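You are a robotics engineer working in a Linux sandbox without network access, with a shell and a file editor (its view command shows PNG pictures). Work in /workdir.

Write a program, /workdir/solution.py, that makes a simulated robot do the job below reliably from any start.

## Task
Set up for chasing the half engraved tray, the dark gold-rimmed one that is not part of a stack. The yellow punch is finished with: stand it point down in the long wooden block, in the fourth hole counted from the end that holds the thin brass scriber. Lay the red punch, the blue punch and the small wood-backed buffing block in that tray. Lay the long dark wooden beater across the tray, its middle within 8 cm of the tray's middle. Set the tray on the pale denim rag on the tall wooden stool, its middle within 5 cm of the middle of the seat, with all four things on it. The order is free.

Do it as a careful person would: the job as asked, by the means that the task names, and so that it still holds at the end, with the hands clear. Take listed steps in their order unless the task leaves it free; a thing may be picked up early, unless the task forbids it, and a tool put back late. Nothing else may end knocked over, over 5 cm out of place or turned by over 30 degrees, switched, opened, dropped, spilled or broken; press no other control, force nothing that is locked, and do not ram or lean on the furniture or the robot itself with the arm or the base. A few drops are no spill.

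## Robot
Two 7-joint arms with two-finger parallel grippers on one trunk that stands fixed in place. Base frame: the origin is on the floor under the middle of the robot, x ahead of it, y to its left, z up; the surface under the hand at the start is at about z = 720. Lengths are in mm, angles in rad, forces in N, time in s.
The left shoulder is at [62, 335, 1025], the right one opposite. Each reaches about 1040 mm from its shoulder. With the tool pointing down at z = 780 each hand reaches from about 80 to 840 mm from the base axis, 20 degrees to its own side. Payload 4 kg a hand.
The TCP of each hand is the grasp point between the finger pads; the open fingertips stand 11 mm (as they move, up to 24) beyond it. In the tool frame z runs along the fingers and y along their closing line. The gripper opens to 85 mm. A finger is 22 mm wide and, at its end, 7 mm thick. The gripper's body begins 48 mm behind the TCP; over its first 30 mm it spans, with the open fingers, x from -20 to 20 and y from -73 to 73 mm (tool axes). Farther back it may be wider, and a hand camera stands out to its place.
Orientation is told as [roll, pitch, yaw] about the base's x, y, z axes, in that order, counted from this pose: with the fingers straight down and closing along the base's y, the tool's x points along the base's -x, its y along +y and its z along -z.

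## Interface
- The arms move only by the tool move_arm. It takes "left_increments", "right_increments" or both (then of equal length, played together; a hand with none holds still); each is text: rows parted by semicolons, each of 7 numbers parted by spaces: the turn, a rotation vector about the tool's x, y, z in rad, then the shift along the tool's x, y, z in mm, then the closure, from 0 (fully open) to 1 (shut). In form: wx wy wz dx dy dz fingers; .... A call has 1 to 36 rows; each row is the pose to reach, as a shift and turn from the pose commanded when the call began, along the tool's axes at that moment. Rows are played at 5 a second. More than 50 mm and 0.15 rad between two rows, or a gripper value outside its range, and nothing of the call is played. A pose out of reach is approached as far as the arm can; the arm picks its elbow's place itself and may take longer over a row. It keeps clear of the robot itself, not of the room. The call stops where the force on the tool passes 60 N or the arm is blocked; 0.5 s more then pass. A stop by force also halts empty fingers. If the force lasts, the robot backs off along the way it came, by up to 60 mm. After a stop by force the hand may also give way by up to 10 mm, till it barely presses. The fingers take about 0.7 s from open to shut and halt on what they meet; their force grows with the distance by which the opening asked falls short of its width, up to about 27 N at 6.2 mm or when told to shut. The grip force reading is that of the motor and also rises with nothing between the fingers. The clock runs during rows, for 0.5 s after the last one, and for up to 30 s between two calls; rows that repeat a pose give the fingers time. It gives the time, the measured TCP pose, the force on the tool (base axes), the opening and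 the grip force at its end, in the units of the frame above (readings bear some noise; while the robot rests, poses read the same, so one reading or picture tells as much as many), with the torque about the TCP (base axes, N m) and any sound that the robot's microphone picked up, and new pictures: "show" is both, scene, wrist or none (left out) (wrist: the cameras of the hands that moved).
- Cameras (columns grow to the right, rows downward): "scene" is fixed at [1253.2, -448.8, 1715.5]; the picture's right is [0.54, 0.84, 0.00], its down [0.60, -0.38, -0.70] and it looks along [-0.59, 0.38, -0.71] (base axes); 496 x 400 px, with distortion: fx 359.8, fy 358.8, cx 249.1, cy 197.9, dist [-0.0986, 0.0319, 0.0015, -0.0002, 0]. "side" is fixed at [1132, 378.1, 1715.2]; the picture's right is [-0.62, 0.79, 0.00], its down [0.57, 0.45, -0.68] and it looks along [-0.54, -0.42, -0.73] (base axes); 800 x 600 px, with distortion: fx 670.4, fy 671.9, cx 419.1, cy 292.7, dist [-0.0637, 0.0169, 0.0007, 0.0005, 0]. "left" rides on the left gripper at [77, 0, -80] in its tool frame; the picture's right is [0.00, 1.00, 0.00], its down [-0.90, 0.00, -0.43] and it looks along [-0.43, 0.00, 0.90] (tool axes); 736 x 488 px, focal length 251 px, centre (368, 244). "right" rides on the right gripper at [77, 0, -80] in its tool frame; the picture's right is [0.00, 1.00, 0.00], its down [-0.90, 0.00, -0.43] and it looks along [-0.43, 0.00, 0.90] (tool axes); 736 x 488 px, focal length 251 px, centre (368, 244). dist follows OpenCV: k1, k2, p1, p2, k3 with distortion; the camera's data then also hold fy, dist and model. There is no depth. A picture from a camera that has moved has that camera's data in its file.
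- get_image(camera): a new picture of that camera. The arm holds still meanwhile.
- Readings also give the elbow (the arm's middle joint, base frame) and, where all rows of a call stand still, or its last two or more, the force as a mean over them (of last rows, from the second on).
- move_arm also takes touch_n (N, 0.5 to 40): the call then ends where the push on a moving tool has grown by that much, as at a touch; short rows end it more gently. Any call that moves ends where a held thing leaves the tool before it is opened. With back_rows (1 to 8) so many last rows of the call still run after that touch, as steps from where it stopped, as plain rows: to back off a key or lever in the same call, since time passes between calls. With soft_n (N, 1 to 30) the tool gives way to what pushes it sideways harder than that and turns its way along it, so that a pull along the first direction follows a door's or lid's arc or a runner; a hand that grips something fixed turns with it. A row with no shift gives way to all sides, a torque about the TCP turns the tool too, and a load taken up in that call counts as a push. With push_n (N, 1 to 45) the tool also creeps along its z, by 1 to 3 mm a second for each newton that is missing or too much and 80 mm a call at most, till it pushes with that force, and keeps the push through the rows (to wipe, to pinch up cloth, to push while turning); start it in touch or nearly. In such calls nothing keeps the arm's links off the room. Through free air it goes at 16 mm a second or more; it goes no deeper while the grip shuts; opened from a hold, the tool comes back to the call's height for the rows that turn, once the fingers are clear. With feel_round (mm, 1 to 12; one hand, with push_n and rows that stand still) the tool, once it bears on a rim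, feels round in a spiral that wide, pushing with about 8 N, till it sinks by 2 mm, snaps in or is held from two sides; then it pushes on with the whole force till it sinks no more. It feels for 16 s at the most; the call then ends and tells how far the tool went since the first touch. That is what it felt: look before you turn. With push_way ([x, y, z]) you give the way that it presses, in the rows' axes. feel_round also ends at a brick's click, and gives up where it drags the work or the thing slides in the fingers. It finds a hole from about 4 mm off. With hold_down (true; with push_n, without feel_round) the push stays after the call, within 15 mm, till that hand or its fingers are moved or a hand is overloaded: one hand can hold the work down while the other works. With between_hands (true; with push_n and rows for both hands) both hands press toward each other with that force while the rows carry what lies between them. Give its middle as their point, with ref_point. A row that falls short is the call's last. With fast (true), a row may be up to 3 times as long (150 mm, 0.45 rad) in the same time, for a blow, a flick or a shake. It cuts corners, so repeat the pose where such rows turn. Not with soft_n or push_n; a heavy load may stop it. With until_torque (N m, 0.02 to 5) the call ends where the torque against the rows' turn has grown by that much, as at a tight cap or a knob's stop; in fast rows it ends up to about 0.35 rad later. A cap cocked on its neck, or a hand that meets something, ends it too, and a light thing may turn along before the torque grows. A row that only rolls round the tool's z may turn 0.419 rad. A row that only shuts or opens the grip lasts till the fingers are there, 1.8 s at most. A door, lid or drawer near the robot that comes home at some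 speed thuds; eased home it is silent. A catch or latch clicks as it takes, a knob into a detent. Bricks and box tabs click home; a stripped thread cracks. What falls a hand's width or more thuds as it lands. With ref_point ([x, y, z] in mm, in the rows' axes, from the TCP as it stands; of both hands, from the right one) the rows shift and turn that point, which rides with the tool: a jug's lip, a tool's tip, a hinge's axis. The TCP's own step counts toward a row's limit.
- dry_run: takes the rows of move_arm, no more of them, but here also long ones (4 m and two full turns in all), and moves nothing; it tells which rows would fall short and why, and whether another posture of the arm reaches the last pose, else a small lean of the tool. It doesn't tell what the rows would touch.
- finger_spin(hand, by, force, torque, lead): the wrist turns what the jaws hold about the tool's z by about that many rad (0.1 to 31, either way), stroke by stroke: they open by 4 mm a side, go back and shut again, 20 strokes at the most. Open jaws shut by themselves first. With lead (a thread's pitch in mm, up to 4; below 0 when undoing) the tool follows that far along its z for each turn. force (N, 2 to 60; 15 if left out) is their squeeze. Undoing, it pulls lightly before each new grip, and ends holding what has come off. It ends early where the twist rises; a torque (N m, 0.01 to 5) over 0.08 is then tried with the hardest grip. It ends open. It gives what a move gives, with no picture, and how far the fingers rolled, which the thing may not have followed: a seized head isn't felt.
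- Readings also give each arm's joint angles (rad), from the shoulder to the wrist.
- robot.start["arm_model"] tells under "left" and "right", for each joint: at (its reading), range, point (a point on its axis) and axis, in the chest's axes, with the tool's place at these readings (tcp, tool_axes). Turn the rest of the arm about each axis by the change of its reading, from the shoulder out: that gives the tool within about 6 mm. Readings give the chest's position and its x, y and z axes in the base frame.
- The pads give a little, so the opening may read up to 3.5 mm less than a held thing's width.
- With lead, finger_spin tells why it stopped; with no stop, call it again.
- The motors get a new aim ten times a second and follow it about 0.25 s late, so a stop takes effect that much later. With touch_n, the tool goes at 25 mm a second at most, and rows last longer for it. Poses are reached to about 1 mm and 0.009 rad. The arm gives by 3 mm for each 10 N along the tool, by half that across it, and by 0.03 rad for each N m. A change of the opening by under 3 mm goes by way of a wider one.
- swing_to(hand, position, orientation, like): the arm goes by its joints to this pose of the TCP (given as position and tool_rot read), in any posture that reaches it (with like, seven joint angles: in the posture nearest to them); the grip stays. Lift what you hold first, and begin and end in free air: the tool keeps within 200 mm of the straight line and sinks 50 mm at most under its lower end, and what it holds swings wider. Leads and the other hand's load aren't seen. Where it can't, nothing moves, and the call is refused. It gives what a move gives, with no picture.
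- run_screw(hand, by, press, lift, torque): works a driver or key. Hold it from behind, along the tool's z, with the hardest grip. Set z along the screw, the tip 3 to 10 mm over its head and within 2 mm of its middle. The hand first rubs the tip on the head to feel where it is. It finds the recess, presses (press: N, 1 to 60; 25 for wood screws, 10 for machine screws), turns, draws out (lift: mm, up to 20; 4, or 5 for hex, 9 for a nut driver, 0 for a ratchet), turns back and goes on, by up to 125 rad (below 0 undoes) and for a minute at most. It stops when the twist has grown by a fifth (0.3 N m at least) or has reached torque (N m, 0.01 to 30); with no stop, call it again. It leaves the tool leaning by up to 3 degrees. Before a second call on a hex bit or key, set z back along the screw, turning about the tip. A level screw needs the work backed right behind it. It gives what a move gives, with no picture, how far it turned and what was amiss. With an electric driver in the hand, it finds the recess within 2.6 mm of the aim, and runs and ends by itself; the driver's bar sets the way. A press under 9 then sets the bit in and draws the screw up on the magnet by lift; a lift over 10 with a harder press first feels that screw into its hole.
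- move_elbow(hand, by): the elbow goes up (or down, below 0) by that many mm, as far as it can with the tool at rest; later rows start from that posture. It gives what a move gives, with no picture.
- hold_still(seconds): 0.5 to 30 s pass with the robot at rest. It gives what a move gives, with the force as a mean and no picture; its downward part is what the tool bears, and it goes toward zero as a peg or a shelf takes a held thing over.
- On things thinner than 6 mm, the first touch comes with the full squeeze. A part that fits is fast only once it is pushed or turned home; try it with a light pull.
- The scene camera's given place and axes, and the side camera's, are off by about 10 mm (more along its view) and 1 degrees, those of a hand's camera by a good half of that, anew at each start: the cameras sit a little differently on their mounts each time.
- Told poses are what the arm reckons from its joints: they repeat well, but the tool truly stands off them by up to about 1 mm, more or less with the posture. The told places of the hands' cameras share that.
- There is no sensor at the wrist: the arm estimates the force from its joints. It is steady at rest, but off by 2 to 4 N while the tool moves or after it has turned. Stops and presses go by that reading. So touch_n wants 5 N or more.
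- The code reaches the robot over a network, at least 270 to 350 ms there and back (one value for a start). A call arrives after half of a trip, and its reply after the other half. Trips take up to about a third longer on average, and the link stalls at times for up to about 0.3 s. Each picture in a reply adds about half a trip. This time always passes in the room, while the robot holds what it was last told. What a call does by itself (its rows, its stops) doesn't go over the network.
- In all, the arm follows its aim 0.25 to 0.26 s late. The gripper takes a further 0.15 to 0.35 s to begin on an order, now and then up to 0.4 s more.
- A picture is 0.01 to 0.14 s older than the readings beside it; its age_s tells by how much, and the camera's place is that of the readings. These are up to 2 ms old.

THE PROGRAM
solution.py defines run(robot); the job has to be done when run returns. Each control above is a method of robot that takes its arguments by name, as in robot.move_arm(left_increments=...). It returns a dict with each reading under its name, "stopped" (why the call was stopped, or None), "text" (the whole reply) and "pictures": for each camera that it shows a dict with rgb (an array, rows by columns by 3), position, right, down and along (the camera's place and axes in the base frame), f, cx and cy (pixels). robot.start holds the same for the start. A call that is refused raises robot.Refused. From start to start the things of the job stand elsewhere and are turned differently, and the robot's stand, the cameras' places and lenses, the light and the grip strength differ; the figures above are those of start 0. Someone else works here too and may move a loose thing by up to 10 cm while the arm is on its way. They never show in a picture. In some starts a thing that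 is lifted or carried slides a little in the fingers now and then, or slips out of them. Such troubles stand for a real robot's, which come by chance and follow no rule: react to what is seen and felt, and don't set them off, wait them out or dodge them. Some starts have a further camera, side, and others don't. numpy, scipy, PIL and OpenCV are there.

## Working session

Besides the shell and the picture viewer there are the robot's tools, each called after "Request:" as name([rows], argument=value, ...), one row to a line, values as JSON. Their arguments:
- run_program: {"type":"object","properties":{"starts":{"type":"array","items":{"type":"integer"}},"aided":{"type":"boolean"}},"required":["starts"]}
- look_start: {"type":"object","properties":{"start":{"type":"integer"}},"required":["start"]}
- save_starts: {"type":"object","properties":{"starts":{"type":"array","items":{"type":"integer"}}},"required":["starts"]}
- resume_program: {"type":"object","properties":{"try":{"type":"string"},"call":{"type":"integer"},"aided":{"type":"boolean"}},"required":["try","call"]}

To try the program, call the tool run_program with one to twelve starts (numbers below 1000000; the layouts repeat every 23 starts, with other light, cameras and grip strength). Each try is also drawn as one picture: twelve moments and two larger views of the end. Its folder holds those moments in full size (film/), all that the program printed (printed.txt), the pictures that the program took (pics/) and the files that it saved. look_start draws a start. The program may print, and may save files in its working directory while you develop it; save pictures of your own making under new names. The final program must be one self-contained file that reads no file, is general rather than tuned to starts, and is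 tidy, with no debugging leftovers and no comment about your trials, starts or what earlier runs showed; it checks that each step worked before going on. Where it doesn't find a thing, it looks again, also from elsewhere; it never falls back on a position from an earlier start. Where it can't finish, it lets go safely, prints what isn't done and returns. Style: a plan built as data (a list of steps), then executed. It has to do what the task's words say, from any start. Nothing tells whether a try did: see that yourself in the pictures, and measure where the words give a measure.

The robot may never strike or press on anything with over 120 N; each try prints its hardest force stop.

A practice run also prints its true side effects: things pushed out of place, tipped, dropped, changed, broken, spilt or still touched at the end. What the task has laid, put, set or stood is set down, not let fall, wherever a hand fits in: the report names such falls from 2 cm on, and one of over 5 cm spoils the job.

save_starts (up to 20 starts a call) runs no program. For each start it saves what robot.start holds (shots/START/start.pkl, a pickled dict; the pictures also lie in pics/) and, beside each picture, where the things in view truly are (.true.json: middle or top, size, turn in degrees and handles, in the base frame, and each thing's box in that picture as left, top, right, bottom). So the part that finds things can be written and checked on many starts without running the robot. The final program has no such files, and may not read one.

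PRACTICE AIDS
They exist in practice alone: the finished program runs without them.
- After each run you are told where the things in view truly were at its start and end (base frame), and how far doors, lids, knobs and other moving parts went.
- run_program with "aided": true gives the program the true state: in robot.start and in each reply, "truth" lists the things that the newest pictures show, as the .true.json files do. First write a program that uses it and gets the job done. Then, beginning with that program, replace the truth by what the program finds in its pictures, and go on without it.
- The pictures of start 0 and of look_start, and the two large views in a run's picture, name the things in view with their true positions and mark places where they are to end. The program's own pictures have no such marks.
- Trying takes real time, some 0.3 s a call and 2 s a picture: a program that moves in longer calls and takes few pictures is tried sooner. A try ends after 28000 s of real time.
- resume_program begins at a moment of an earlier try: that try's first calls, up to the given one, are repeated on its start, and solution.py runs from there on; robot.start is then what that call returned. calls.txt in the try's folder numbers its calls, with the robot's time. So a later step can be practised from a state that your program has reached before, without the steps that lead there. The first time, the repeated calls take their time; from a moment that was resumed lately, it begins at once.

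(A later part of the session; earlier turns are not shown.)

```bash
cd /workdir; cat src/c_find.py
```

```text
# ------------------------------------------------------------------ the things
# A thing's frame has its origin in the middle, x along its length (toward a punch's point) and z up.

YELLOW, RED, BLUE = "yellow punch", "red punch", "blue punch"
BUFFER, BEATER, TRAY, BLOCK, SEAT = "buffing block", "beater", "tray", "punch block", "seat"
PUNCHES = (YELLOW, RED, BLUE)
THINGS = (TRAY, BLOCK, *PUNCHES, BUFFER, BEATER)    # what others rest on comes first

HOLES = np.linspace(-100, 100, 6)       # along the block, from the scriber's end
HOLE_DEPTH = 34.0
TRAY_RADIUS, TRAY_FLOOR_RADIUS = 161.0, 105.0
TRAY_PROFILE = ((0, 105, 127, 152, 161), (-10, -10, -5, 16, 21))     # radius, height of the inner face


def area(xs, ys, z=0.0):
    return np.array([(x, y, z) for x in xs for y in ys], float)


def span(half, step):
    return np.linspace(-half, half, int(2 * half / step) + 1)


def outline(half_x, half_y, offsets, step, z=0.0):
    """Points along a rectangle's sides, moved outward by each of the offsets."""
    sides = [area(span(half_x, step), (-half_y - d, half_y + d), z) for d in offsets]
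    ends = [area((-half_x - d, half_x + d), span(half_y, step), z) for d in offsets]
    return np.vstack(sides + ends)


def rings(radii, z, count=72):
    return np.array([heading(a) * r + UP * z for r in radii for a in np.arange(count) * 360 / count])


def spheres(points, radius):
    return np.column_stack([points, np.full(len(points), radius)])


@dataclass(frozen=True, eq=False)
class Kind:
    """The shape and looks of a thing as it lies."""
    name: str
    half: tuple         # half of the length, width and height
    cues: tuple         # (look, points in the thing's frame, weight); the first one marks the thing
    body: np.ndarray    # spheres that fill it
    least: float = 0.5  # the lowest score at which it counts as seen


def punch_kind(name, colour):
    sleeve = span(20, 2.5) + 3.5
    return Kind(name, (48, 6.5, 6.5), (
        (colour, area(sleeve, span(5.5, 1.3)), 1.0),
        (colour, area(sleeve, (-10.5, -9, -7.5, 7.5, 9, 10.5)), -0.6),
        (colour, area((-24, -22, -20, 27, 29, 31), (-4, 0, 4)), -0.4),
        ("light", area(range(-42, -22, 3), (-2.5, 0, 2.5)), -0.35),
        ("light", area(range(29, 42, 2), (-1.5, 0, 1.5)), 0.25),
    ), spheres(area(span(42, 7), [0]), 6.3), least=0.4)


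def filling(half, radius):
    """Spheres that fill a box."""
    return spheres(np.array(list(itertools.product(*(span(h - radius, 1.2 * radius) if h - radius > 0.6 * radius else
                                                     np.unique([radius - h, h - radius]) for h in half)))), radius)


def buffer_kind(width, height):
    return Kind(BUFFER, (35, width, height), (
        ("wood", area(span(33, 4), span(width - 1.5, 3), height - 9), 1.0),
        ("wood", outline(35, width, (2, 5, 8), 5, height - 9), -1.0),
    ), filling((35, width, height), 9), least=0.55)


def beater_kind(width, height):
    z = height - 12
    return Kind(BEATER, (179, width, height), (
        ("brown", area(span(168, 8), span(width - 3.5, 5), z), 1.0),
        ("brown", area(span(165, 10), np.outer((-1, 1), width + vec(2.5, 5.5, 9.5)).ravel(), z), -0.6),
        ("brown", area((-192, -187, -182, 182, 187, 192), (-10, 0, 10), z), -0.2),
        ("brown", area((-176, -171, -166, 166, 171, 176), (-10, 0, 10), z), 0.2),
    ), filling((179, width, height), 15), least=0.6)


def around_holes(points):
    return np.vstack([points + (x, 0, 0) for x in HOLES])


KINDS = {kind.name: kind for kind in (
    punch_kind(YELLOW, "yellow"),
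    punch_kind(RED, "red"),
    punch_kind(BLUE, "blue"),
    buffer_kind(22.5, 17),
    beater_kind(23.5, 15),
    Kind(BLOCK, (130, 36, 21), (
        ("wood", area(span(126, 9), (-33, -25, -15, 15, 25, 33), 21), 0.6),
        ("wood", area(span(126, 9), (-43, -39, 39, 43), 21), -0.2),
        ("wood", area((-160, -150, -140, -134, 134, 140, 150, 160), span(30, 10), 21), -0.3),
        ("wood", area((-126, -120, -114, 114, 120, 126), span(30, 10), 21), 0.3),
        ("dark", around_holes(outline(6, 6, (1.5, 0, -3), 4, 21)), 0.8),
        ("dark", around_holes(outline(6, 6, (3.5, 5), 4, 21)), -0.8),
    ), np.empty((0, 4)), least=0.8),
    Kind(TRAY, (161, 161, 21), (
        ("gold", np.vstack([rings([155], 17), rings([157.5], 19), rings([160], 20)]), 1.0),
        ("gold", rings((163, 165), 20), -0.7),
        ("gold", rings((144, 148), 11), -0.3),
    ), np.vstack([spheres(rings([r], z, 48), 8) for r, z in ((153, 13), (122, -3), (85, -12.5))]), least=0.2),
)}

# Other ways in which a thing may come to lie when it falls.
TUMBLED = {
    BUFFER: [buffer_kind(17, 22.5)],
    BEATER: [beater_kind(15, 23.5)],
}


def standing(T):
    return T[2, 0] < -0.7


def upright(place, facing):
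    """The frame of a punch that stands point down, its z toward the bearing `facing`."""
    return pose(place, about("z", facing) @ about("y", 90))


def box_distance(T, half):
    def distance(points):
        out = np.abs(carry(inverse(T), points)) - half
        return np.linalg.norm(np.maximum(out, 0), axis=-1) + np.minimum(out.max(axis=-1), 0)
    return distance


def post_distance(centre, radius, top):
    """Distance to something round that reaches up to top(r) at the radius r."""
    def distance(points):
        r = np.linalg.norm(points[..., :2] - centre[:2], axis=-1)
        out, above = r - radius, points[..., 2] - top(r)
        return np.hypot(np.maximum(out, 0), np.maximum(above, 0)) + np.minimum(np.maximum(out, above), 0)
    return distance


def spheres_distance(balls):
    tree = cKDTree(balls[:, :3])

    def distance(points):
        gaps, nearest = tree.query(points, k=3)
        return (gaps - balls[nearest, 3]).min(axis=-1)
    return distance


class Scene:
    """Where things are believed to be."""

    def __init__(self):
        self.table = NOMINAL_TABLE
        self.poses = {}
        self.kinds = dict(KINDS)
        self.scores = {}            # of the sightings that the poses come from
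        self.doubtful = set()       # things whose pose a look has yet to confirm
        self.fallen = set()         # things that have slipped from the fingers and not been set down since
        self.block_read = False     # whether the block's frame is known to point away from the scriber
        self.tools = []             # frames, in the block's frame, of the other tools that stand in it
        self.seat_half = None       # half of the seat's length and width
        self.stacks = []            # (x, y, top) of the stacks of trays
        self.bare = None            # a place on the table that is free of anything but the tray

    def knows(self, name):
        return name in self.poses and name not in self.doubtful

    def place(self, name):
        return self.poses[name][:3, 3]

    def riders(self, name):
        """The things that go along when this one is lifted."""
        return [other for other in (*PUNCHES, BUFFER, BEATER) if name == TRAY and other in self.poses
                and flat_distance(self.place(other), self.place(TRAY)) < TRAY_RADIUS - 15]

    def hole(self, number):
        """The middle of a hole's mouth, counted from 1 at the scriber's end."""
        return carry(self.poses[BLOCK], (HOLES[number - 1], 0, KINDS[BLOCK].half[2]))

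    def ground(self, name, xy):
        """The height of what the named thing could lie on at these places."""
        points = np.concatenate([xy, np.zeros_like(xy[..., :1])], axis=-1)
        height = np.full(xy.shape[:-1], self.table)
        supports = {TRAY: [SEAT], BLOCK: [], BUFFER: [SEAT, TRAY], BEATER: [SEAT, TRAY]}
        for support in supports.get(name, [BLOCK, SEAT, TRAY]):
            if support in self.poses:
                T, half = self.poses[support], (*self.seat_half, 0) if support == SEAT else KINDS[support].half
                local = carry(inverse(T), points)
                if support == TRAY:
                    r = np.linalg.norm(local[..., :2], axis=-1)
                    height = np.where(r < TRAY_RADIUS + 2, T[2, 3] + np.interp(r, *TRAY_PROFILE), height)
                else:
                    height = np.where((np.abs(local[..., :2]) < half[:2]).all(axis=-1), T[2, 3] + half[2], height)
        return height

    def resting(self, kind, spots):
        """The poses in which a thing would lie at these spots (x, y, yaw)."""
        name, (length, _, thickness) = kind.name, kind.half
        along = np.linspace(0.1, 1, 30) * (length - 4 if name not in (TRAY, BLOCK) else 1)
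        ahead = np.column_stack([np.cos(np.radians(spots[:, 2])), np.sin(np.radians(spots[:, 2]))])
        props = []
        for side in (-1, 1):
            heights = self.ground(name, spots[:, None, :2] + side * along[:, None] * ahead[:, None])
            props.append((along[np.argmax(heights + 1e-3 * along, axis=1)], heights.max(axis=1)))
        (back, low), (front, high) = props
        slope = np.clip((high - low) / (back + front), -0.6, 0.6)
        poses = levels(spots, low + slope * back + thickness)
        poses[:, :3, :3] = poses[:, :3, :3] @ Rotation.from_rotvec(np.outer(-np.arctan(slope), (0, 1, 0))).as_matrix()
        return poses

    def obstacles(self):
        """Distance functions of everything that is known to stand in the way, by name."""
        found = {"table": lambda points: points[..., 2] - self.table}
        for name, T in self.poses.items():
            if name == TRAY:
                found[name] = post_distance(T[:3, 3], TRAY_RADIUS, lambda r, z=T[2, 3]: z + np.interp(r, *TRAY_PROFILE))
            elif name == SEAT:
                found[name] = box_distance(shifted(T, -400 * UP), (*np.add(self.seat_half, (20, 60)), 400))
            else:
                found[name] = box_distance(T, self.kinds[name].half)
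        for i, tool in enumerate(self.tools):
            found[f"tool {i}"] = box_distance(self.poses[BLOCK] @ tool, (45, 7, 7))
        for i, stack in enumerate(self.stacks):
            found[f"stack {i}"] = post_distance(stack, TRAY_RADIUS + 25, lambda r, z=stack[2]: z + 15)
        return found


# ------------------------------------------------------------------ finding things

def levels(spots, heights):
    poses = np.tile(np.eye(4), (len(spots), 1, 1))
    poses[:, :3, :3] = Rotation.from_rotvec(np.outer(np.radians(spots[:, 2]), UP)).as_matrix()
    poses[:, :2, 3], poses[:, 2, 3] = spots[:, :2], heights
    return poses


def scores(cues, poses, views):
    """How well the cues fit the views at each of the poses. What is mostly hidden scores less."""
    total, visible = 0.0, None
    for look, points, weight in cues:
        places = np.einsum("mij,nj->mni", poses[:, :3, :3], points) + poses[:, None, :3, 3]
        samples = [view.sample(places, view.look(look)) for view in views]
        count = sum(seen.sum(axis=1) for _, seen in samples)
        total = total + weight * sum((values * seen).sum(axis=1) for values, seen in samples) / np.maximum(count, 1)
        if visible is None:
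            visible = np.any([seen for _, seen in samples], axis=0).mean(axis=1)
    return total * ramp(visible, 0.3, 0.6)


def climb(score, start, steps, rounds=40):
    """A pattern search for the best score near start."""
    moves = np.array(list(itertools.product(*[(0, -1, 1) if s else (0,) for s in steps]))) * steps
    best, scale = np.array(start, float), 1.0
    for _ in range(rounds):
        tried = score(best + scale * moves)
        pick = int(np.argmax(tried))
        best = best + scale * moves[pick]
        scale *= 0.5 if pick == 0 else 1.0
        if scale < 0.04:
            break
    return best, float(tried[pick])


def look_map(views, look, points):
    """A look, averaged over the views that see each of the points."""
    samples = [view.sample(points, view.look(look)) for view in views]
    return (sum(values * seen for values, seen in samples) / np.maximum(sum(seen for _, seen in samples), 1)).astype(np.float32)


def summits(values, patch, count, apart):
    """The places of the highest local maxima of a map."""
    cells = np.argwhere((values == ndimage.maximum_filter(values, int(apart / patch.step) | 1)) & (values > 0.08))
    return patch.place(cells[np.argsort(-values[tuple(cells.T)])[:count]])


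def rim_map(views, patch, z):
    """For each place, how much of a gold rim goes round it at the height z."""
    n = int(TRAY_RADIUS / patch.step) + 2
    ring = ramp(np.abs(np.hypot(*(np.indices((2 * n + 1,) * 2) - n)) * patch.step - 157), 4 + patch.step, 3)
    return cv2.filter2D(look_map(views, "gold", patch.at_height(z)), -1, ring / ring.sum(), borderType=cv2.BORDER_CONSTANT)


Sighting = collections.namedtuple("Sighting", "score kind pose")


def find_lying(scene, kind, views, near, reach):
    """The best fit for a thing that lies within reach of the place near."""
    name, (length, width, thickness) = kind.name, kind.half
    patch = Patch(near, np.add(reach, length), 3.0 if name in PUNCHES else 4.0)
    if name == TRAY:
        supports = {scene.table, scene.place(SEAT)[2] if SEAT in scene.poses else scene.table}
        likely = np.max([rim_map(views, patch, z + 40) for z in supports], axis=0)
        yaws, slides, steps = [0], np.zeros(1), (3, 3, 0)
    else:
        look, points, _ = kind.cues[0]
        marked = look_map(views, look, patch.at_height(scene.ground(name, patch.xy) + thickness + points[0, 2]))
        likely = blur(marked, 0.8 * width / patch.step) - blur(marked, 2 * width / patch.step)
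        yaws = np.arange(0, 360 if name in PUNCHES else 180, 6 if length > 100 else 15)
        step = min(0.5 * width, 6)
        slides, steps = span(length, step), (step, step, np.degrees(step / length))
    spots = np.array([[(*xy, yaw) for yaw in yaws] for xy in summits(likely, patch, 30, 30)])
    if not len(spots):
        return Sighting(0.0, kind, None)

    def score(tried):
        poses = scene.resting(kind, tried)
        beyond = np.maximum(np.abs(tried[:, :2] - near[:2]) - reach, 0).sum(axis=1)
        return scores(kind.cues, poses, views) - 0.5 * np.abs(poses[:, 2, 0]) - 0.004 * beyond

    def settle(spot):
        for _ in range(2):
            line = spot + np.outer(slides, heading(spot[2]))
            spot, best = climb(score, line[np.argmax(score(line))], steps)
        return spot, best

    first = score(spots.reshape(-1, 3)).reshape(spots.shape[:2])
    seeds = [spots[i, first[i].argmax()] for i in np.argsort(-first.max(axis=1))[:4]]
    if name in scene.poses:
        seeds.append(vec(*scene.place(name)[:2], bearing(scene.poses[name][:3, 0])))
    spot, best = max(map(settle, seeds), key=lambda fit: fit[1])
    return Sighting(best, kind, scene.resting(kind, spot[None])[0])


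def find_standing(scene, kind, views):
    """The best fit for a punch that stands, or leans, in one of the block's holes."""
    cues = [(look, points[points[:, 0] < 8], weight) for look, points, weight in kind.cues[:4]]
    fits = []
    for number in range(1, len(HOLES) + 1):
        pivot = scene.hole(number) - 7 * UP

        def leaned(leans, view):
            frame = upright((0, 0, kind.half[0] - HOLE_DEPTH + 7), bearing(view.place - pivot))
            return np.array([pose(pivot, turn(np.radians([*lean, 0]))) @ frame for lean in leans])

        def score(leans):
            return sum(scores(cues, leaned(leans, v), [v]) for v in views) / len(views) - 0.0005 * (leans ** 2).sum(axis=1) + 0.15

        lean, best = climb(score, (0, 0), (5, 5), rounds=8)
        fits.append(Sighting(best, kind, leaned([lean], views[0])[0]))
    return max(fits, key=lambda fit: fit.score)


def find(scene, name, views, near, reach):
    """The sighting of a thing that the views show near that place, or None."""
    kinds = [KINDS[name], *TUMBLED.get(name, [])] if name in scene.fallen else [scene.kinds[name]]
    fits = [find_lying(scene, kind, views, near, reach) for kind in kinds]
    if name in PUNCHES and BLOCK in scene.poses and flat_distance(scene.place(BLOCK), near) < np.max(reach) + 130:
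        fits.append(find_standing(scene, KINDS[name], views))
    best = max(fits, key=lambda fit: fit.score)
    find.score = best.score
    return best if best.score > best.kind.least else None


def in_plain_view(scene, name, view):
    """Whether a thing, where it is believed to be, would be near and all but unhidden in the view."""
    marks = carry(scene.poses[name], scene.kinds[name].cues[0][1][::3])
    if np.linalg.norm(scene.place(name) - view.place) > 470:
        return False
    seen = view.sample(marks[None], view.grey)[1][0]
    if standing(scene.poses[name]):
        return seen.all()
    sight_lines = marks + np.linspace(0.04, 1, 40)[:, None, None] * (view.place - marks)
    for other, distance in scene.obstacles().items():
        if other != name:
            seen &= distance(sight_lines).min(axis=0) > 0
    return seen.mean() > 0.8


def read_block(scene, views):
    """Points the block's frame away from the scriber's end and notes the other tools in it.
    False if the scriber cannot be told in these views."""
    def tool_in(x, lean):
        return pose((x, 0, 21 - HOLE_DEPTH), turn(np.radians([*lean, 0]))) @ upright((0, 0, 79), 0)

    leans = [lean for lean in itertools.product(range(-21, 22, 3), repeat=2) if np.hypot(*lean) < 23]
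    shaft = area(span(35, 5), [0])
    ends = []
    for x in (HOLES[0], HOLES[-1]):
        frames = np.array([tool_in(x, lean) for lean in leans])
        brass = [scores([("brass", shaft, 1.0)], scene.poses[BLOCK] @ frames, [view]) for view in views]
        agreed = np.mean(brass, axis=0)
        ends.append((agreed.max(), frames[agreed.argmax()]))
    read_block.ends = [e[0] for e in ends]
    (weak, _), (strong, scriber) = sorted(ends, key=lambda end: end[0])
    if strong < 0.25 or strong < 1.6 * weak:
        return False
    if scriber[0, 3] > 0:
        scene.poses[BLOCK], scriber = scene.poses[BLOCK] @ level((0, 0, 0), 180), level((0, 0, 0), 180) @ scriber
    scene.tools = [scriber]
    for number in range(2, len(HOLES) + 1):
        mouth = level(scene.hole(number), bearing(scene.poses[BLOCK][:3, 0]))[None]
        empty = max(scores([("dark", area(span(5, 2), span(5, 2)), 1.0)], mouth, [view])[0] for view in views)
        known = any(flat_distance(scene.place(n), mouth[0, :3, 3]) < 15 for n in PUNCHES if n in scene.poses)
        read_block.ends.append(empty)
        if empty < 0.7 and not known:
            scene.tools.append(upright((HOLES[number - 1], 0, 39), 0))
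    return True


def find_stacks(scene, views):
    """The tall stacks of trays, as (x, y, top)."""
    patch, rims = Patch((600, 0), (550, 1100), 6.0), []
    for z in np.arange(scene.table + 100, scene.table + 450, 7):
        cell, score = peak_of(rim_map(views, patch, z))
        rims.append((score, *patch.place(cell), z))
    least, stacks = max(0.2, 0.7 * max(rims)[0]), []
    for score, *place in reversed(rims):
        if score > least and all(flat_distance(place, other) > TRAY_RADIUS for other in stacks):
            stacks.append(vec(*place))
    return stacks


def denim_patches(views):
    """The middles of denim-coloured patches that stand high above the table, placed by stereo."""
    for view in views:
        denim = cv2.erode((view.look("denim") * view.clear > 0.7).astype(np.uint8), np.ones((7, 7), np.uint8))
        count, labels, stats, _ = cv2.connectedComponentsWithStats(denim)
        for label in sorted(range(1, count), key=lambda i: -stats[i, cv2.CC_STAT_AREA])[:3]:
            rows, columns = np.nonzero(cv2.dilate((labels == label).astype(np.uint8), np.ones((9, 9), np.uint8)))
            pixels = np.column_stack([columns, rows])[None, ::1 + len(rows) // 3000]
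            own = view.grey[pixels[..., 1], pixels[..., 0]]

            def agreement(z):
                samples = [other.sample(view.on_plane(pixels, z), other.grey) for other in views if other is not view]
                return max(np.corrcoef(own[seen], grey[seen])[0, 1] if seen.mean() > 0.5 else 0 for grey, seen in samples)

            if len(rows) > 1500 and view.rays(pixels)[..., 2].max() < -0.1:
                z = max(np.arange(NOMINAL_TABLE + 150, view.place[2] - 100, 4.0), key=agreement, default=NOMINAL_TABLE)
                z = max(z + span(4, 0.5), key=agreement)
                if agreement(z) > 0.6:
                    yield view.on_plane(pixels, z)[0].mean(axis=0)


def find_seat(views):
    """The top of the stool and its half sizes, from the bare wood round the rag; or None."""
    for rag in denim_patches(views):
        patch = Patch(rag, 380, 2.0)

        def agreed(look):
            samples = [view.sample(patch.at_height(rag[2]), view.look(look)) for view in views]
            least = np.min([np.where(seen, values, 1) for values, seen in samples], axis=0)
            return (least > 0.45) & (sum(seen for _, seen in samples) >= 2)

        wood = agreed("brown")
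        top = cv2.morphologyEx((wood | agreed("denim")).astype(np.uint8), cv2.MORPH_CLOSE, np.ones((5, 5), np.uint8))
        top = cv2.morphologyEx(top, cv2.MORPH_OPEN, cv2.getStructuringElement(cv2.MORPH_ELLIPSE, (15, 15)))
        labels = cv2.connectedComponents(top)[1]
        wood &= (labels == labels[patch.shape[0] // 2, patch.shape[1] // 2]) & (labels > 0)
        if wood.sum() * patch.step ** 2 > 8000:
            middle, (length, width), yaw = cv2.minAreaRect(patch.xy[wood].astype(np.float32))
            if length < width:
                length, width, yaw = width, length, yaw + 90
            if width > 150 and length < 480:
                return level((*middle, rag[2]), yaw), (length / 2, width / 2)
    return None
```

```bash
cd /workdir; cat src/d_body.py src/e_goals.py
```

```text
# ------------------------------------------------------------------ the robot

HANDS = ("left", "right")
OPEN, SHUT = 85.0, 0.0
ROWS_PER_CALL = 24
TURN_PER_MM = 0.003     # a row may turn by this many rad for each mm of its pace

WRIST_BEHIND = 310.0    # from the TCP back to the wrist joint
JOINT_MARGINS = (0.12, 0.08, 0.12, 0.05, 0.12, 0.08, 0.12)
AT_EASE = vec(0, 0.7, 0, 1.7, 0, 0.5, 0)

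ROBOT_FRAME = {
    "pole": post_distance(vec(60, 0), 35, lambda r: 1600),
    "crossbar": box_distance(pose((50, 0, 700)), (120, 450, 45)),
}


class Setback(Exception):
    """Something did not go as meant. The step can be tried again after a new look."""


def strain(angles):
    """How far a posture is from one that leaves the arm free to go on in any direction."""
    return float((((angles - AT_EASE) * (0.4, 0.4, 0.9, 0, 0.7, 0.2, 0.25)) ** 2).sum())


class Arm:
    """A model of one arm: what it reaches, and where its links go."""

    def __init__(self, start, hand):
        model, chest = start["arm_model"][hand], pose(start["chest position"], np.transpose(start["chest axes"]))
        self.zero, self.limits = vec(*model["at"]), np.array(model["range"]) + np.outer(JOINT_MARGINS, (1, -1))
        self.limits[3, 0] = 0.35    # the elbow is never quite straight
        self.points = carry(chest, model["point"])
        self.axes = np.array([unit(chest[:3, :3] @ axis) for axis in model["axis"]])
        self.tool = chest @ pose(model["tcp"], Rotation.from_matrix(np.transpose(model["tool_axes"])).as_matrix())
        self.shoulder = self.points[1]

    def forward(self, angles):
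        """The tool's pose, and a point on each joint's axis with the axis itself."""
        R, shift, points, axes = np.eye(3), np.zeros(3), [], []
        for point, axis, change in zip(self.points, self.axes, angles - self.zero):
            points.append(R @ point + shift)
            axes.append(R @ axis)
            R = R @ turn(axis * change)
            shift = points[-1] - R @ point
        return pose(shift, R) @ self.tool, np.array(points), np.array(axes)

    def follow(self, goal, angles, limited=True):
        """The joint angles that bring the tool to goal with the least motion, and whether they do."""
        low, high = np.minimum(self.limits[:, 0], angles), np.maximum(self.limits[:, 1], angles)
        for _ in range(12):
            T, points, axes = self.forward(angles)
            error = np.r_[(goal[:3, 3] - T[:3, 3]) / 300, turn_of(goal[:3, :3] @ T[:3, :3].T)]
            if error @ error < 0.004 ** 2:
                return angles, True
            J = np.vstack([np.cross(axes, T[:3, 3] - points).T / 300, axes.T])
            for _ in range(2):      # a joint that is at its limit leaves the work to the others
                change = J.T @ np.linalg.solve(J @ J.T + 0.002 * np.eye(6), error)
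                stuck = np.where(change < 0, angles <= low, angles >= high)
                if not (limited and stuck.any()):
                    break
                J[:, stuck] = 0
            angles = angles + change * 0.4 / max(np.abs(change).max(), 0.4)
            angles = np.clip(angles, low, high) if limited else angles
        return angles, False

    def spans(self, T):
        """Whether the wrist is neither too near the shoulder nor too far from it, at a pose or at each of many."""
        reach = np.linalg.norm(T[..., :3, 3] - WRIST_BEHIND * T[..., :3, 2] - self.shoulder, axis=-1)
        return (255 < reach) & (reach < 725)

    def postures(self, T, angles):
        """Joint angles within the limits that give the pose T, with the wrist bent one way or the other."""
        if not self.spans(T):
            return []
        for goal in straight(self.forward(angles)[0], T, 130):
            angles, _ = self.follow(goal, angles, limited=False)
        flipped = angles * (1, 1, 1, 1, 1, -1, 1) + (0, 0, 0, 0, np.pi, 0, np.pi)
        both = [self.follow(T, np.clip(np.radians(wrapped(np.degrees(guess))), *self.limits.T)) for guess in (angles, flipped)]
        return [angles for angles, reached in both if reached]

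    def arc(self, A, B, first, last, pace):
        """The tool's path from A to B while the joints turn evenly from their first angles to their last."""
        corners = [A, *(self.forward(angles)[0] for angles in np.linspace(first, last, 14)[1:-1]), B]
        fine = np.concatenate([straight(a, b, pace / 6) for a, b in zip(corners, corners[1:])])
        return fine[(len(fine) - 1) % 6::6]

    def links(self, angles):
        """Spheres along the upper arm and the forearm."""
        shoulder, elbow, wrist = self.forward(angles)[1][[1, 3, 5]]
        return np.array(chain(shoulder, elbow, 7, 55) + chain(elbow, wrist, 6, 52)[1:])


@dataclass
class Load:
    """What a hand holds."""
    grip: "Grip"
    origin: np.ndarray  # the pose it was taken from
    riders: dict        # poses, in its frame, of the things that lie on it


class Body:
    """The robot's latest readings, and the calls that move it."""

    def __init__(self, robot):
        self.robot, self.readings = robot, robot.start
        self.arms = {hand: Arm(robot.start, hand) for hand in HANDS}
        self.cameras = {hand: Camera() for hand in HANDS}
        self.openings = dict.fromkeys(HANDS, OPEN)
        self.loads = {}

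    def tool(self, hand):
        axes = Rotation.from_euler("xyz", self.readings[f"{hand}_tool_rot"]).as_matrix() @ TOOL_DOWN
        return pose(self.readings[f"{hand}_position"], axes)

    def angles(self, hand):
        return vec(*self.readings[f"{hand}_joint angles"])

    def gap(self, hand):
        return self.readings[f"{hand}_finger_gap"]

    def outline(self, hand):
        """The hand and its load as spheres in the tool frame."""
        return self.loads[hand].grip.holding() if hand in self.loads else hand_spheres(self.gap(hand))

    def spheres(self, hand):
        return np.vstack([carry_spheres(self.tool(hand), self.outline(hand)), self.arms[hand].links(self.angles(hand))])

    def view(self, hand, picture=None):
        picture = picture or self.robot.get_image(camera=hand)["pictures"][hand]
        return View(picture, self.cameras[hand], np.vstack([self.spheres(h) for h in HANDS]))

    def play(self, hand, path, **options):
        """Moves the tool through the poses, one a row. True if it was stopped on the way."""
        closure = 1 - self.openings[hand] / OPEN
        for first in range(0, len(path), ROWS_PER_CALL):
            steps = inverse(self.tool(hand)) @ path[first:first + ROWS_PER_CALL]
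            rows = ";".join(" ".join(f"{v:.4f}" for v in (*turn_of(T[:3, :3]), *T[:3, 3], closure)) for T in steps)
            try:
                self.readings = self.robot.move_arm(**{f"{hand}_increments": rows}, **options)
            except self.robot.Refused as refusal:
                raise Setback(f"a move was refused: {refusal}")
            if hand in self.loads and not self.loads[hand].grip.fills(self.gap(hand)):
                raise Setback(f"the {self.loads[hand].grip.name} is no longer in the fingers")
            if self.readings["stopped"]:
                return True
            if not alike(self.tool(hand), path[first:first + ROWS_PER_CALL][-1], 22, 6):
                raise Setback(f"the {hand} hand fell short of its aim")
        return False

    def line(self, hand, goal, pace, **options):
        """Moves the tool straight to goal, by pace mm a row. True if it was stopped on the way."""
        return self.play(hand, straight(self.tool(hand), goal, pace), **options)

    def fingers(self, hand, opening):
        self.openings[hand] = opening
        self.play(hand, self.tool(hand)[None])


# ------------------------------------------------------------------ foreseeing motions

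CLUTTER = 65.0      # the height of odds and ends on the table that the scene does not list
PACES = {TRAY: 18, BEATER: 25}  # mm a row
RISES = (0, 70, 160, 280)
SIDESTEPS = ((0, 0), (70, 0), (0, -70), (0, 70), (-70, 0), (150, 0))


def alike(A, B, distance, degrees):
    return (np.linalg.norm(A[:3, 3] - B[:3, 3]) < distance
            and np.linalg.norm(turn_of(A[:3, :3].T @ B[:3, :3])) < np.radians(degrees))


def sweep(start, place, pace, tilt=(0, 0, 0), yaw=0.0):
    """Poses from start along a line to place, turning by the vector tilt and by yaw rad about the vertical."""
    way, angle = place - start[:3, 3], np.linalg.norm(tilt) + abs(yaw)
    count = int(max(np.linalg.norm(way), angle / TURN_PER_MM) / pace) + 1
    done = np.linspace(0, 1, count + 1)[1:, None]
    poses = np.tile(np.eye(4), (count, 1, 1))
    poses[:, :3, :3] = (Rotation.from_rotvec(done * yaw * UP) * Rotation.from_rotvec(done * tilt)).as_matrix() @ start[:3, :3]
    poses[:, :3, 3] = start[:3, 3] + done * way
    return poses


def straight(A, B, pace):
    return sweep(A, B[:3, 3], pace, tilt=turn_of(B[:3, :3] @ A[:3, :3].T))


def swivels(A, B, pace):
    """The two straight paths from A to B that turn about the vertical, and tilt no more than they must."""
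    whole = B[:3, :3] @ A[:3, :3].T
    yaw = np.arctan2(whole[1, 0] - whole[0, 1], whole[0, 0] + whole[1, 1])
    return [sweep(A, B[:3, 3], pace, turn_of(turn(-yaw * UP) @ whole), way) for way in (yaw, yaw - np.copysign(2 * np.pi, yaw))]


def detours(A, path, pace):
    """The path from A itself, then ever higher and wider variants of it."""
    yield path
    for aside, rise in itertools.product(SIDESTEPS, RISES):
        top, across = max(A[2, 3], path[-1, 2, 3]) + rise, path.copy()
        across[:, :2, 3], across[:, 2, 3] = path[:, :2, 3] + aside, top
        yield np.concatenate([sweep(A, vec(*A[:2, 3] + aside, top), pace), across, sweep(across[-1], path[-1, :3, 3], pace)])


@dataclass
class Route:
    path: np.ndarray    # the tool's poses, one a row
    angles: np.ndarray  # the joints at its end

    def cost(self):
        return strain(self.angles) + 0.03 * len(self.path)


class Planner:
    """Tries out one arm's motions among the obstacles, without moving."""

    def __init__(self, arm, obstacles):
        self.arm, self.obstacles = arm, obstacles

    def clearances(self, poses, outline):
        """For each obstacle, how near it comes at each pose to the spheres that ride with the tool."""
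        centres = np.einsum("mij,nj->mni", poses[:, :3, :3], outline[:, :3]) + poses[:, None, :3, 3]
        return {name: (distance(centres) - outline[:, 3]).min(axis=1) for name, distance in self.obstacles.items()}

    def room(self, path, outline, touching=()):
        """The least clearance of the spheres along the path, but for obstacles that they only touch."""
        nearest = {name: near.min() for name, near in self.clearances(path, outline).items()}
        return min(near for name, near in nearest.items() if name not in touching or near < -4)

    def trace(self, path, angles):
        """The joint angles at the path's end, or None if the arm cannot follow it freely."""
        links = []
        for T in path:
            before = angles
            angles, reached = self.arm.follow(T, angles)
            if not reached or np.abs(angles - before).max() > 0.45:
                return None
            links.append(self.arm.links(angles)[2:])
        links = np.concatenate(links)
        free = all((distance(links[:, :3]) > links[:, 3] + 10 + CLUTTER * (name == "table")).all()
                   for name, distance in self.obstacles.items())
        return angles if free else None

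    def airy(self, A, path, outline, room):
        """Whether the path gains that much room as it leaves A, and keeps it until it nears its end."""
        poses = np.concatenate([A[None], path])
        gone = np.r_[0, np.cumsum(np.linalg.norm(np.diff(poses[:, :2, 3], axis=0), axis=1))]
        for name, near in self.clearances(poses, outline).items():
            ends = np.minimum(near[0] + 0.2 * gone, near[-1] + 0.2 * (gone[-1] - gone))
            if (near < np.minimum(ends - 2, room + CLUTTER * (name == "table"))).any():
                return False
        return True

    def route(self, A, B, angles, grip=None):
        """The free way from A to B that is shortest and strains the arm least, with what the grip holds; or None."""
        postures = self.arm.postures(B, angles)
        if not postures:
            return None
        outline, pace = (grip.holding(), PACES.get(grip.name, 32)) if grip else (hand_spheres(OPEN), 40)
        plain, arcs = swivels(A, B, pace), [self.arm.arc(A, B, angles, posture, pace) for posture in postures]
        choices = [plain[:1] + arcs] if grip is None else [plain, arcs] if grip.name in PUNCHES else [plain]
        for room, bases in itertools.product((30, 12), choices):
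            routes = []
            for base in bases:
                free = (path for path in detours(A, base, pace) if self.arm.spans(path[3:]).all() and self.airy(A, path, outline, room))
                traced = (Route(path, self.trace(path, angles)) for path in itertools.islice(free, 3))
                routes += itertools.islice((route for route in traced if route.angles is not None), 1)
            if routes:
                return min(routes, key=Route.cost)
        return None


# ------------------------------------------------------------------ grips

FINGER_HALF_WIDTH = 11.0
WRIST_ROOM = vec(345, 320, 0)   # where the left wrist has room while the fingers pinch the tray's rim


@dataclass(frozen=True, eq=False)
class Grip:
    kind: Kind
    tool: np.ndarray    # the tool's pose in the thing's frame
    width: float        # of the thing between the pads
    opening: float      # of the fingers before and after

    @property
    def name(self):
        return self.kind.name

    def thing(self):
        """The held thing as spheres in the tool frame."""
        return carry_spheres(inverse(self.tool), self.kind.body)

    def holding(self):
        return np.vstack([hand_spheres(self.width), self.thing()])

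    def fills(self, gap):
        return 0.4 * self.width < gap < self.width + 20


def top_grip(kind, yaw, lean, above, along=0.0, slack=24.0):
    """Fingers that straddle the thing at `along`, their lowest corner `above` its underside."""
    length, width, thickness = kind.half
    width, axes = 2 * (length if yaw % 180 else width), leaning(yaw, lean)
    tips = vec(along, 0, above - thickness + FINGER_HALF_WIDTH * abs(np.sin(np.radians(lean))))
    tips[:2] += min(thickness, 10) * axes[:2, 2]
    return Grip(kind, pose(tips - finger_reach(width) * axes[:, 2], axes), width, min(width + slack, OPEN))


def rim_grip(skew):
    """A pinch that lies flat on the tray's sloping wall, on its x side."""
    return Grip(KINDS[TRAY], pose((152, 0, 12), leaning(180, 53) @ about("z", 90) @ about("y", skew)), 3.5, 22)


def grips(kind, T, aim):
    """The ways to take a thing that is at the pose T and is to end like the pose aim, best first."""
    if kind.name == TRAY:
        return [rim_grip(skew) for skew in (0, 10, -10)]
    if kind.name in PUNCHES and (standing(T) or standing(aim)):
        return [top_grip(kind, 180, -lean, -4 if standing(T) else 1, along=-10) for lean in (18, 26, 12)]
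    if kind.name in PUNCHES:
        return [top_grip(kind, yaw, lean, 1, along, slack) for along, slack in ((0, 24), (0, 12), (-28, 12), (18, 12))
                for lean in (0, 15, -15, 30, 50) for yaw in (0, 180)]
    if kind.name == BUFFER:
        return [top_grip(kind, yaw, lean, 2 * kind.half[2] - 28, 0, slack) for slack in (24, 12)
                for lean in (0, -15, 15, -28, 28, 50) for yaw in (0, 90)]
    return [top_grip(kind, 0, lean, 2 * kind.half[2] - 25, along) for along in (0, 15, -15) for lean in (0, 20, 45, 52, 58)]


def pinch_side(scene):
    """The bearing, from the tray's middle, at which its rim is best pinched."""
    return bearing(WRIST_ROOM - scene.place(TRAY))


def fanned(middle, step, count):
    """Values that spread out to both sides of the middle one."""
    return [middle + step * k for k in sorted(range(-count, count + 1), key=abs)]


def rolled(T):
    """The frames of a standing punch, all round its own axis."""
    facing = upright((0, 0, 0), 0)[:3, :3]
    tilt = turn(np.cross(-UP, T[:3, 0]))
    return [pose(T[:3, 3], tilt @ about("z", yaw) @ facing) for yaw in fanned(135, 15, 11)]


def frames(scene, name):
    """The frames that describe a thing's pose equally well."""
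    T = scene.poses[name]
    if name == TRAY:
        return [level(T[:3, 3], yaw) for yaw in fanned(pinch_side(scene), 2, 40)]
    if name in PUNCHES:
        return rolled(T) if standing(T) else [T]
    return [T, T @ level((0, 0, 0), 180)]


# ------------------------------------------------------------------ goals
# A goal gives the poses that would meet it, best first, and tells whether the scene meets it.

def lies_in_tray(scene, name):
    if name not in scene.poses or TRAY not in scene.poses or standing(scene.poses[name]):
        return False
    place, tray = scene.place(name), scene.place(TRAY)
    return flat_distance(place, tray) < TRAY_FLOOR_RADIUS + 15 and abs(place[2] - tray[2]) < 25


@dataclass(frozen=True)
class InTray:
    """The load is least on the pinched rim with the things near it, and punches that point at it do not roll."""
    ideal: tuple    # toward the pinched rim and across, from the tray's middle
    support, words = TRAY, "lie in the tray"

    def aims(self, scene, name):
        side, half = pinch_side(scene), scene.kinds[name].half[:2]
        spots = [xy for xy in area(fanned(self.ideal[0], 14, 8), fanned(self.ideal[1], 12, 12))
                 if np.hypot(*(np.abs(xy[:2]) + half)) < TRAY_FLOOR_RADIUS + 3]
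        spots.sort(key=lambda xy: flat_distance(xy, self.ideal))
        places = carry(level(scene.place(TRAY), side), spots)
        return scene.resting(scene.kinds[name], np.array([(x, y, side + yaw) for x, y, _ in places for yaw in (0, 180)]))

    def met(self, scene, name):
        return lies_in_tray(scene, name)


@dataclass(frozen=True)
class InHole:
    number: int
    support, words = BLOCK, "stand point down in its hole"

    def aims(self, scene, name):
        return rolled(upright(scene.hole(self.number) + (KINDS[name].half[0] - HOLE_DEPTH) * UP, 0))

    def met(self, scene, name):
        return standing(scene.poses[name]) and flat_distance(scene.place(name), scene.hole(self.number)) < 15


@dataclass(frozen=True)
class OnSeat:
    within: float
    support, words = SEAT, "stand on the middle of the seat"

    def aims(self, scene, name):
        middle = scene.place(SEAT) + KINDS[name].half[2] * UP
        return [level(middle, yaw) for yaw in fanned(bearing(WRIST_ROOM - middle) - 10, 10, 5)]

    def met(self, scene, name):
        place, seat = scene.place(name), scene.place(SEAT)
        return place[2] > seat[2] and flat_distance(place, seat) < self.within


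@dataclass(frozen=True)
class AcrossTray:
    within: float
    support, words = TRAY, "lie across the tray"

    def aims(self, scene, name):
        tray = scene.place(TRAY)
        middle = tray + (KINDS[TRAY].half[2] + scene.kinds[name].half[2]) * UP
        ahead = bearing(tray - WRIST_ROOM)
        return [level(middle, yaw) @ pose((0, aside, 0)) for yaw in fanned(ahead, 15, 12) for aside in fanned(0, 15, 3)]

    def met(self, scene, name):
        T, tray = scene.poses[name], scene.place(TRAY)
        ends = carry(T, [(side * KINDS[name].half[0], 0, 0) for side in (-1, 1)])
        return (flat_distance(T[:3, 3], tray) < self.within and T[2, 3] > tray[2]
                and max(flat_distance(end, tray) for end in ends) > TRAY_RADIUS)


@dataclass(frozen=True)
class Aside:
    """A free place on the table, between the arms, from which a thing can be taken anew."""
    support = None

    def aims(self, scene, name):
        places = area(fanned(scene.bare[0], 40, 1), fanned(scene.bare[1], 40, 1))
        return scene.resting(scene.kinds[name], np.array([(x, y, yaw) for x, y, _ in places for yaw in (-45, 135, -20, 160, -70, 110)]))


@dataclass(frozen=True)
class Back:
    """The place that a thing was taken from."""
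    origin: np.ndarray
    support = None

    def aims(self, scene, name):
        return [self.origin]
```

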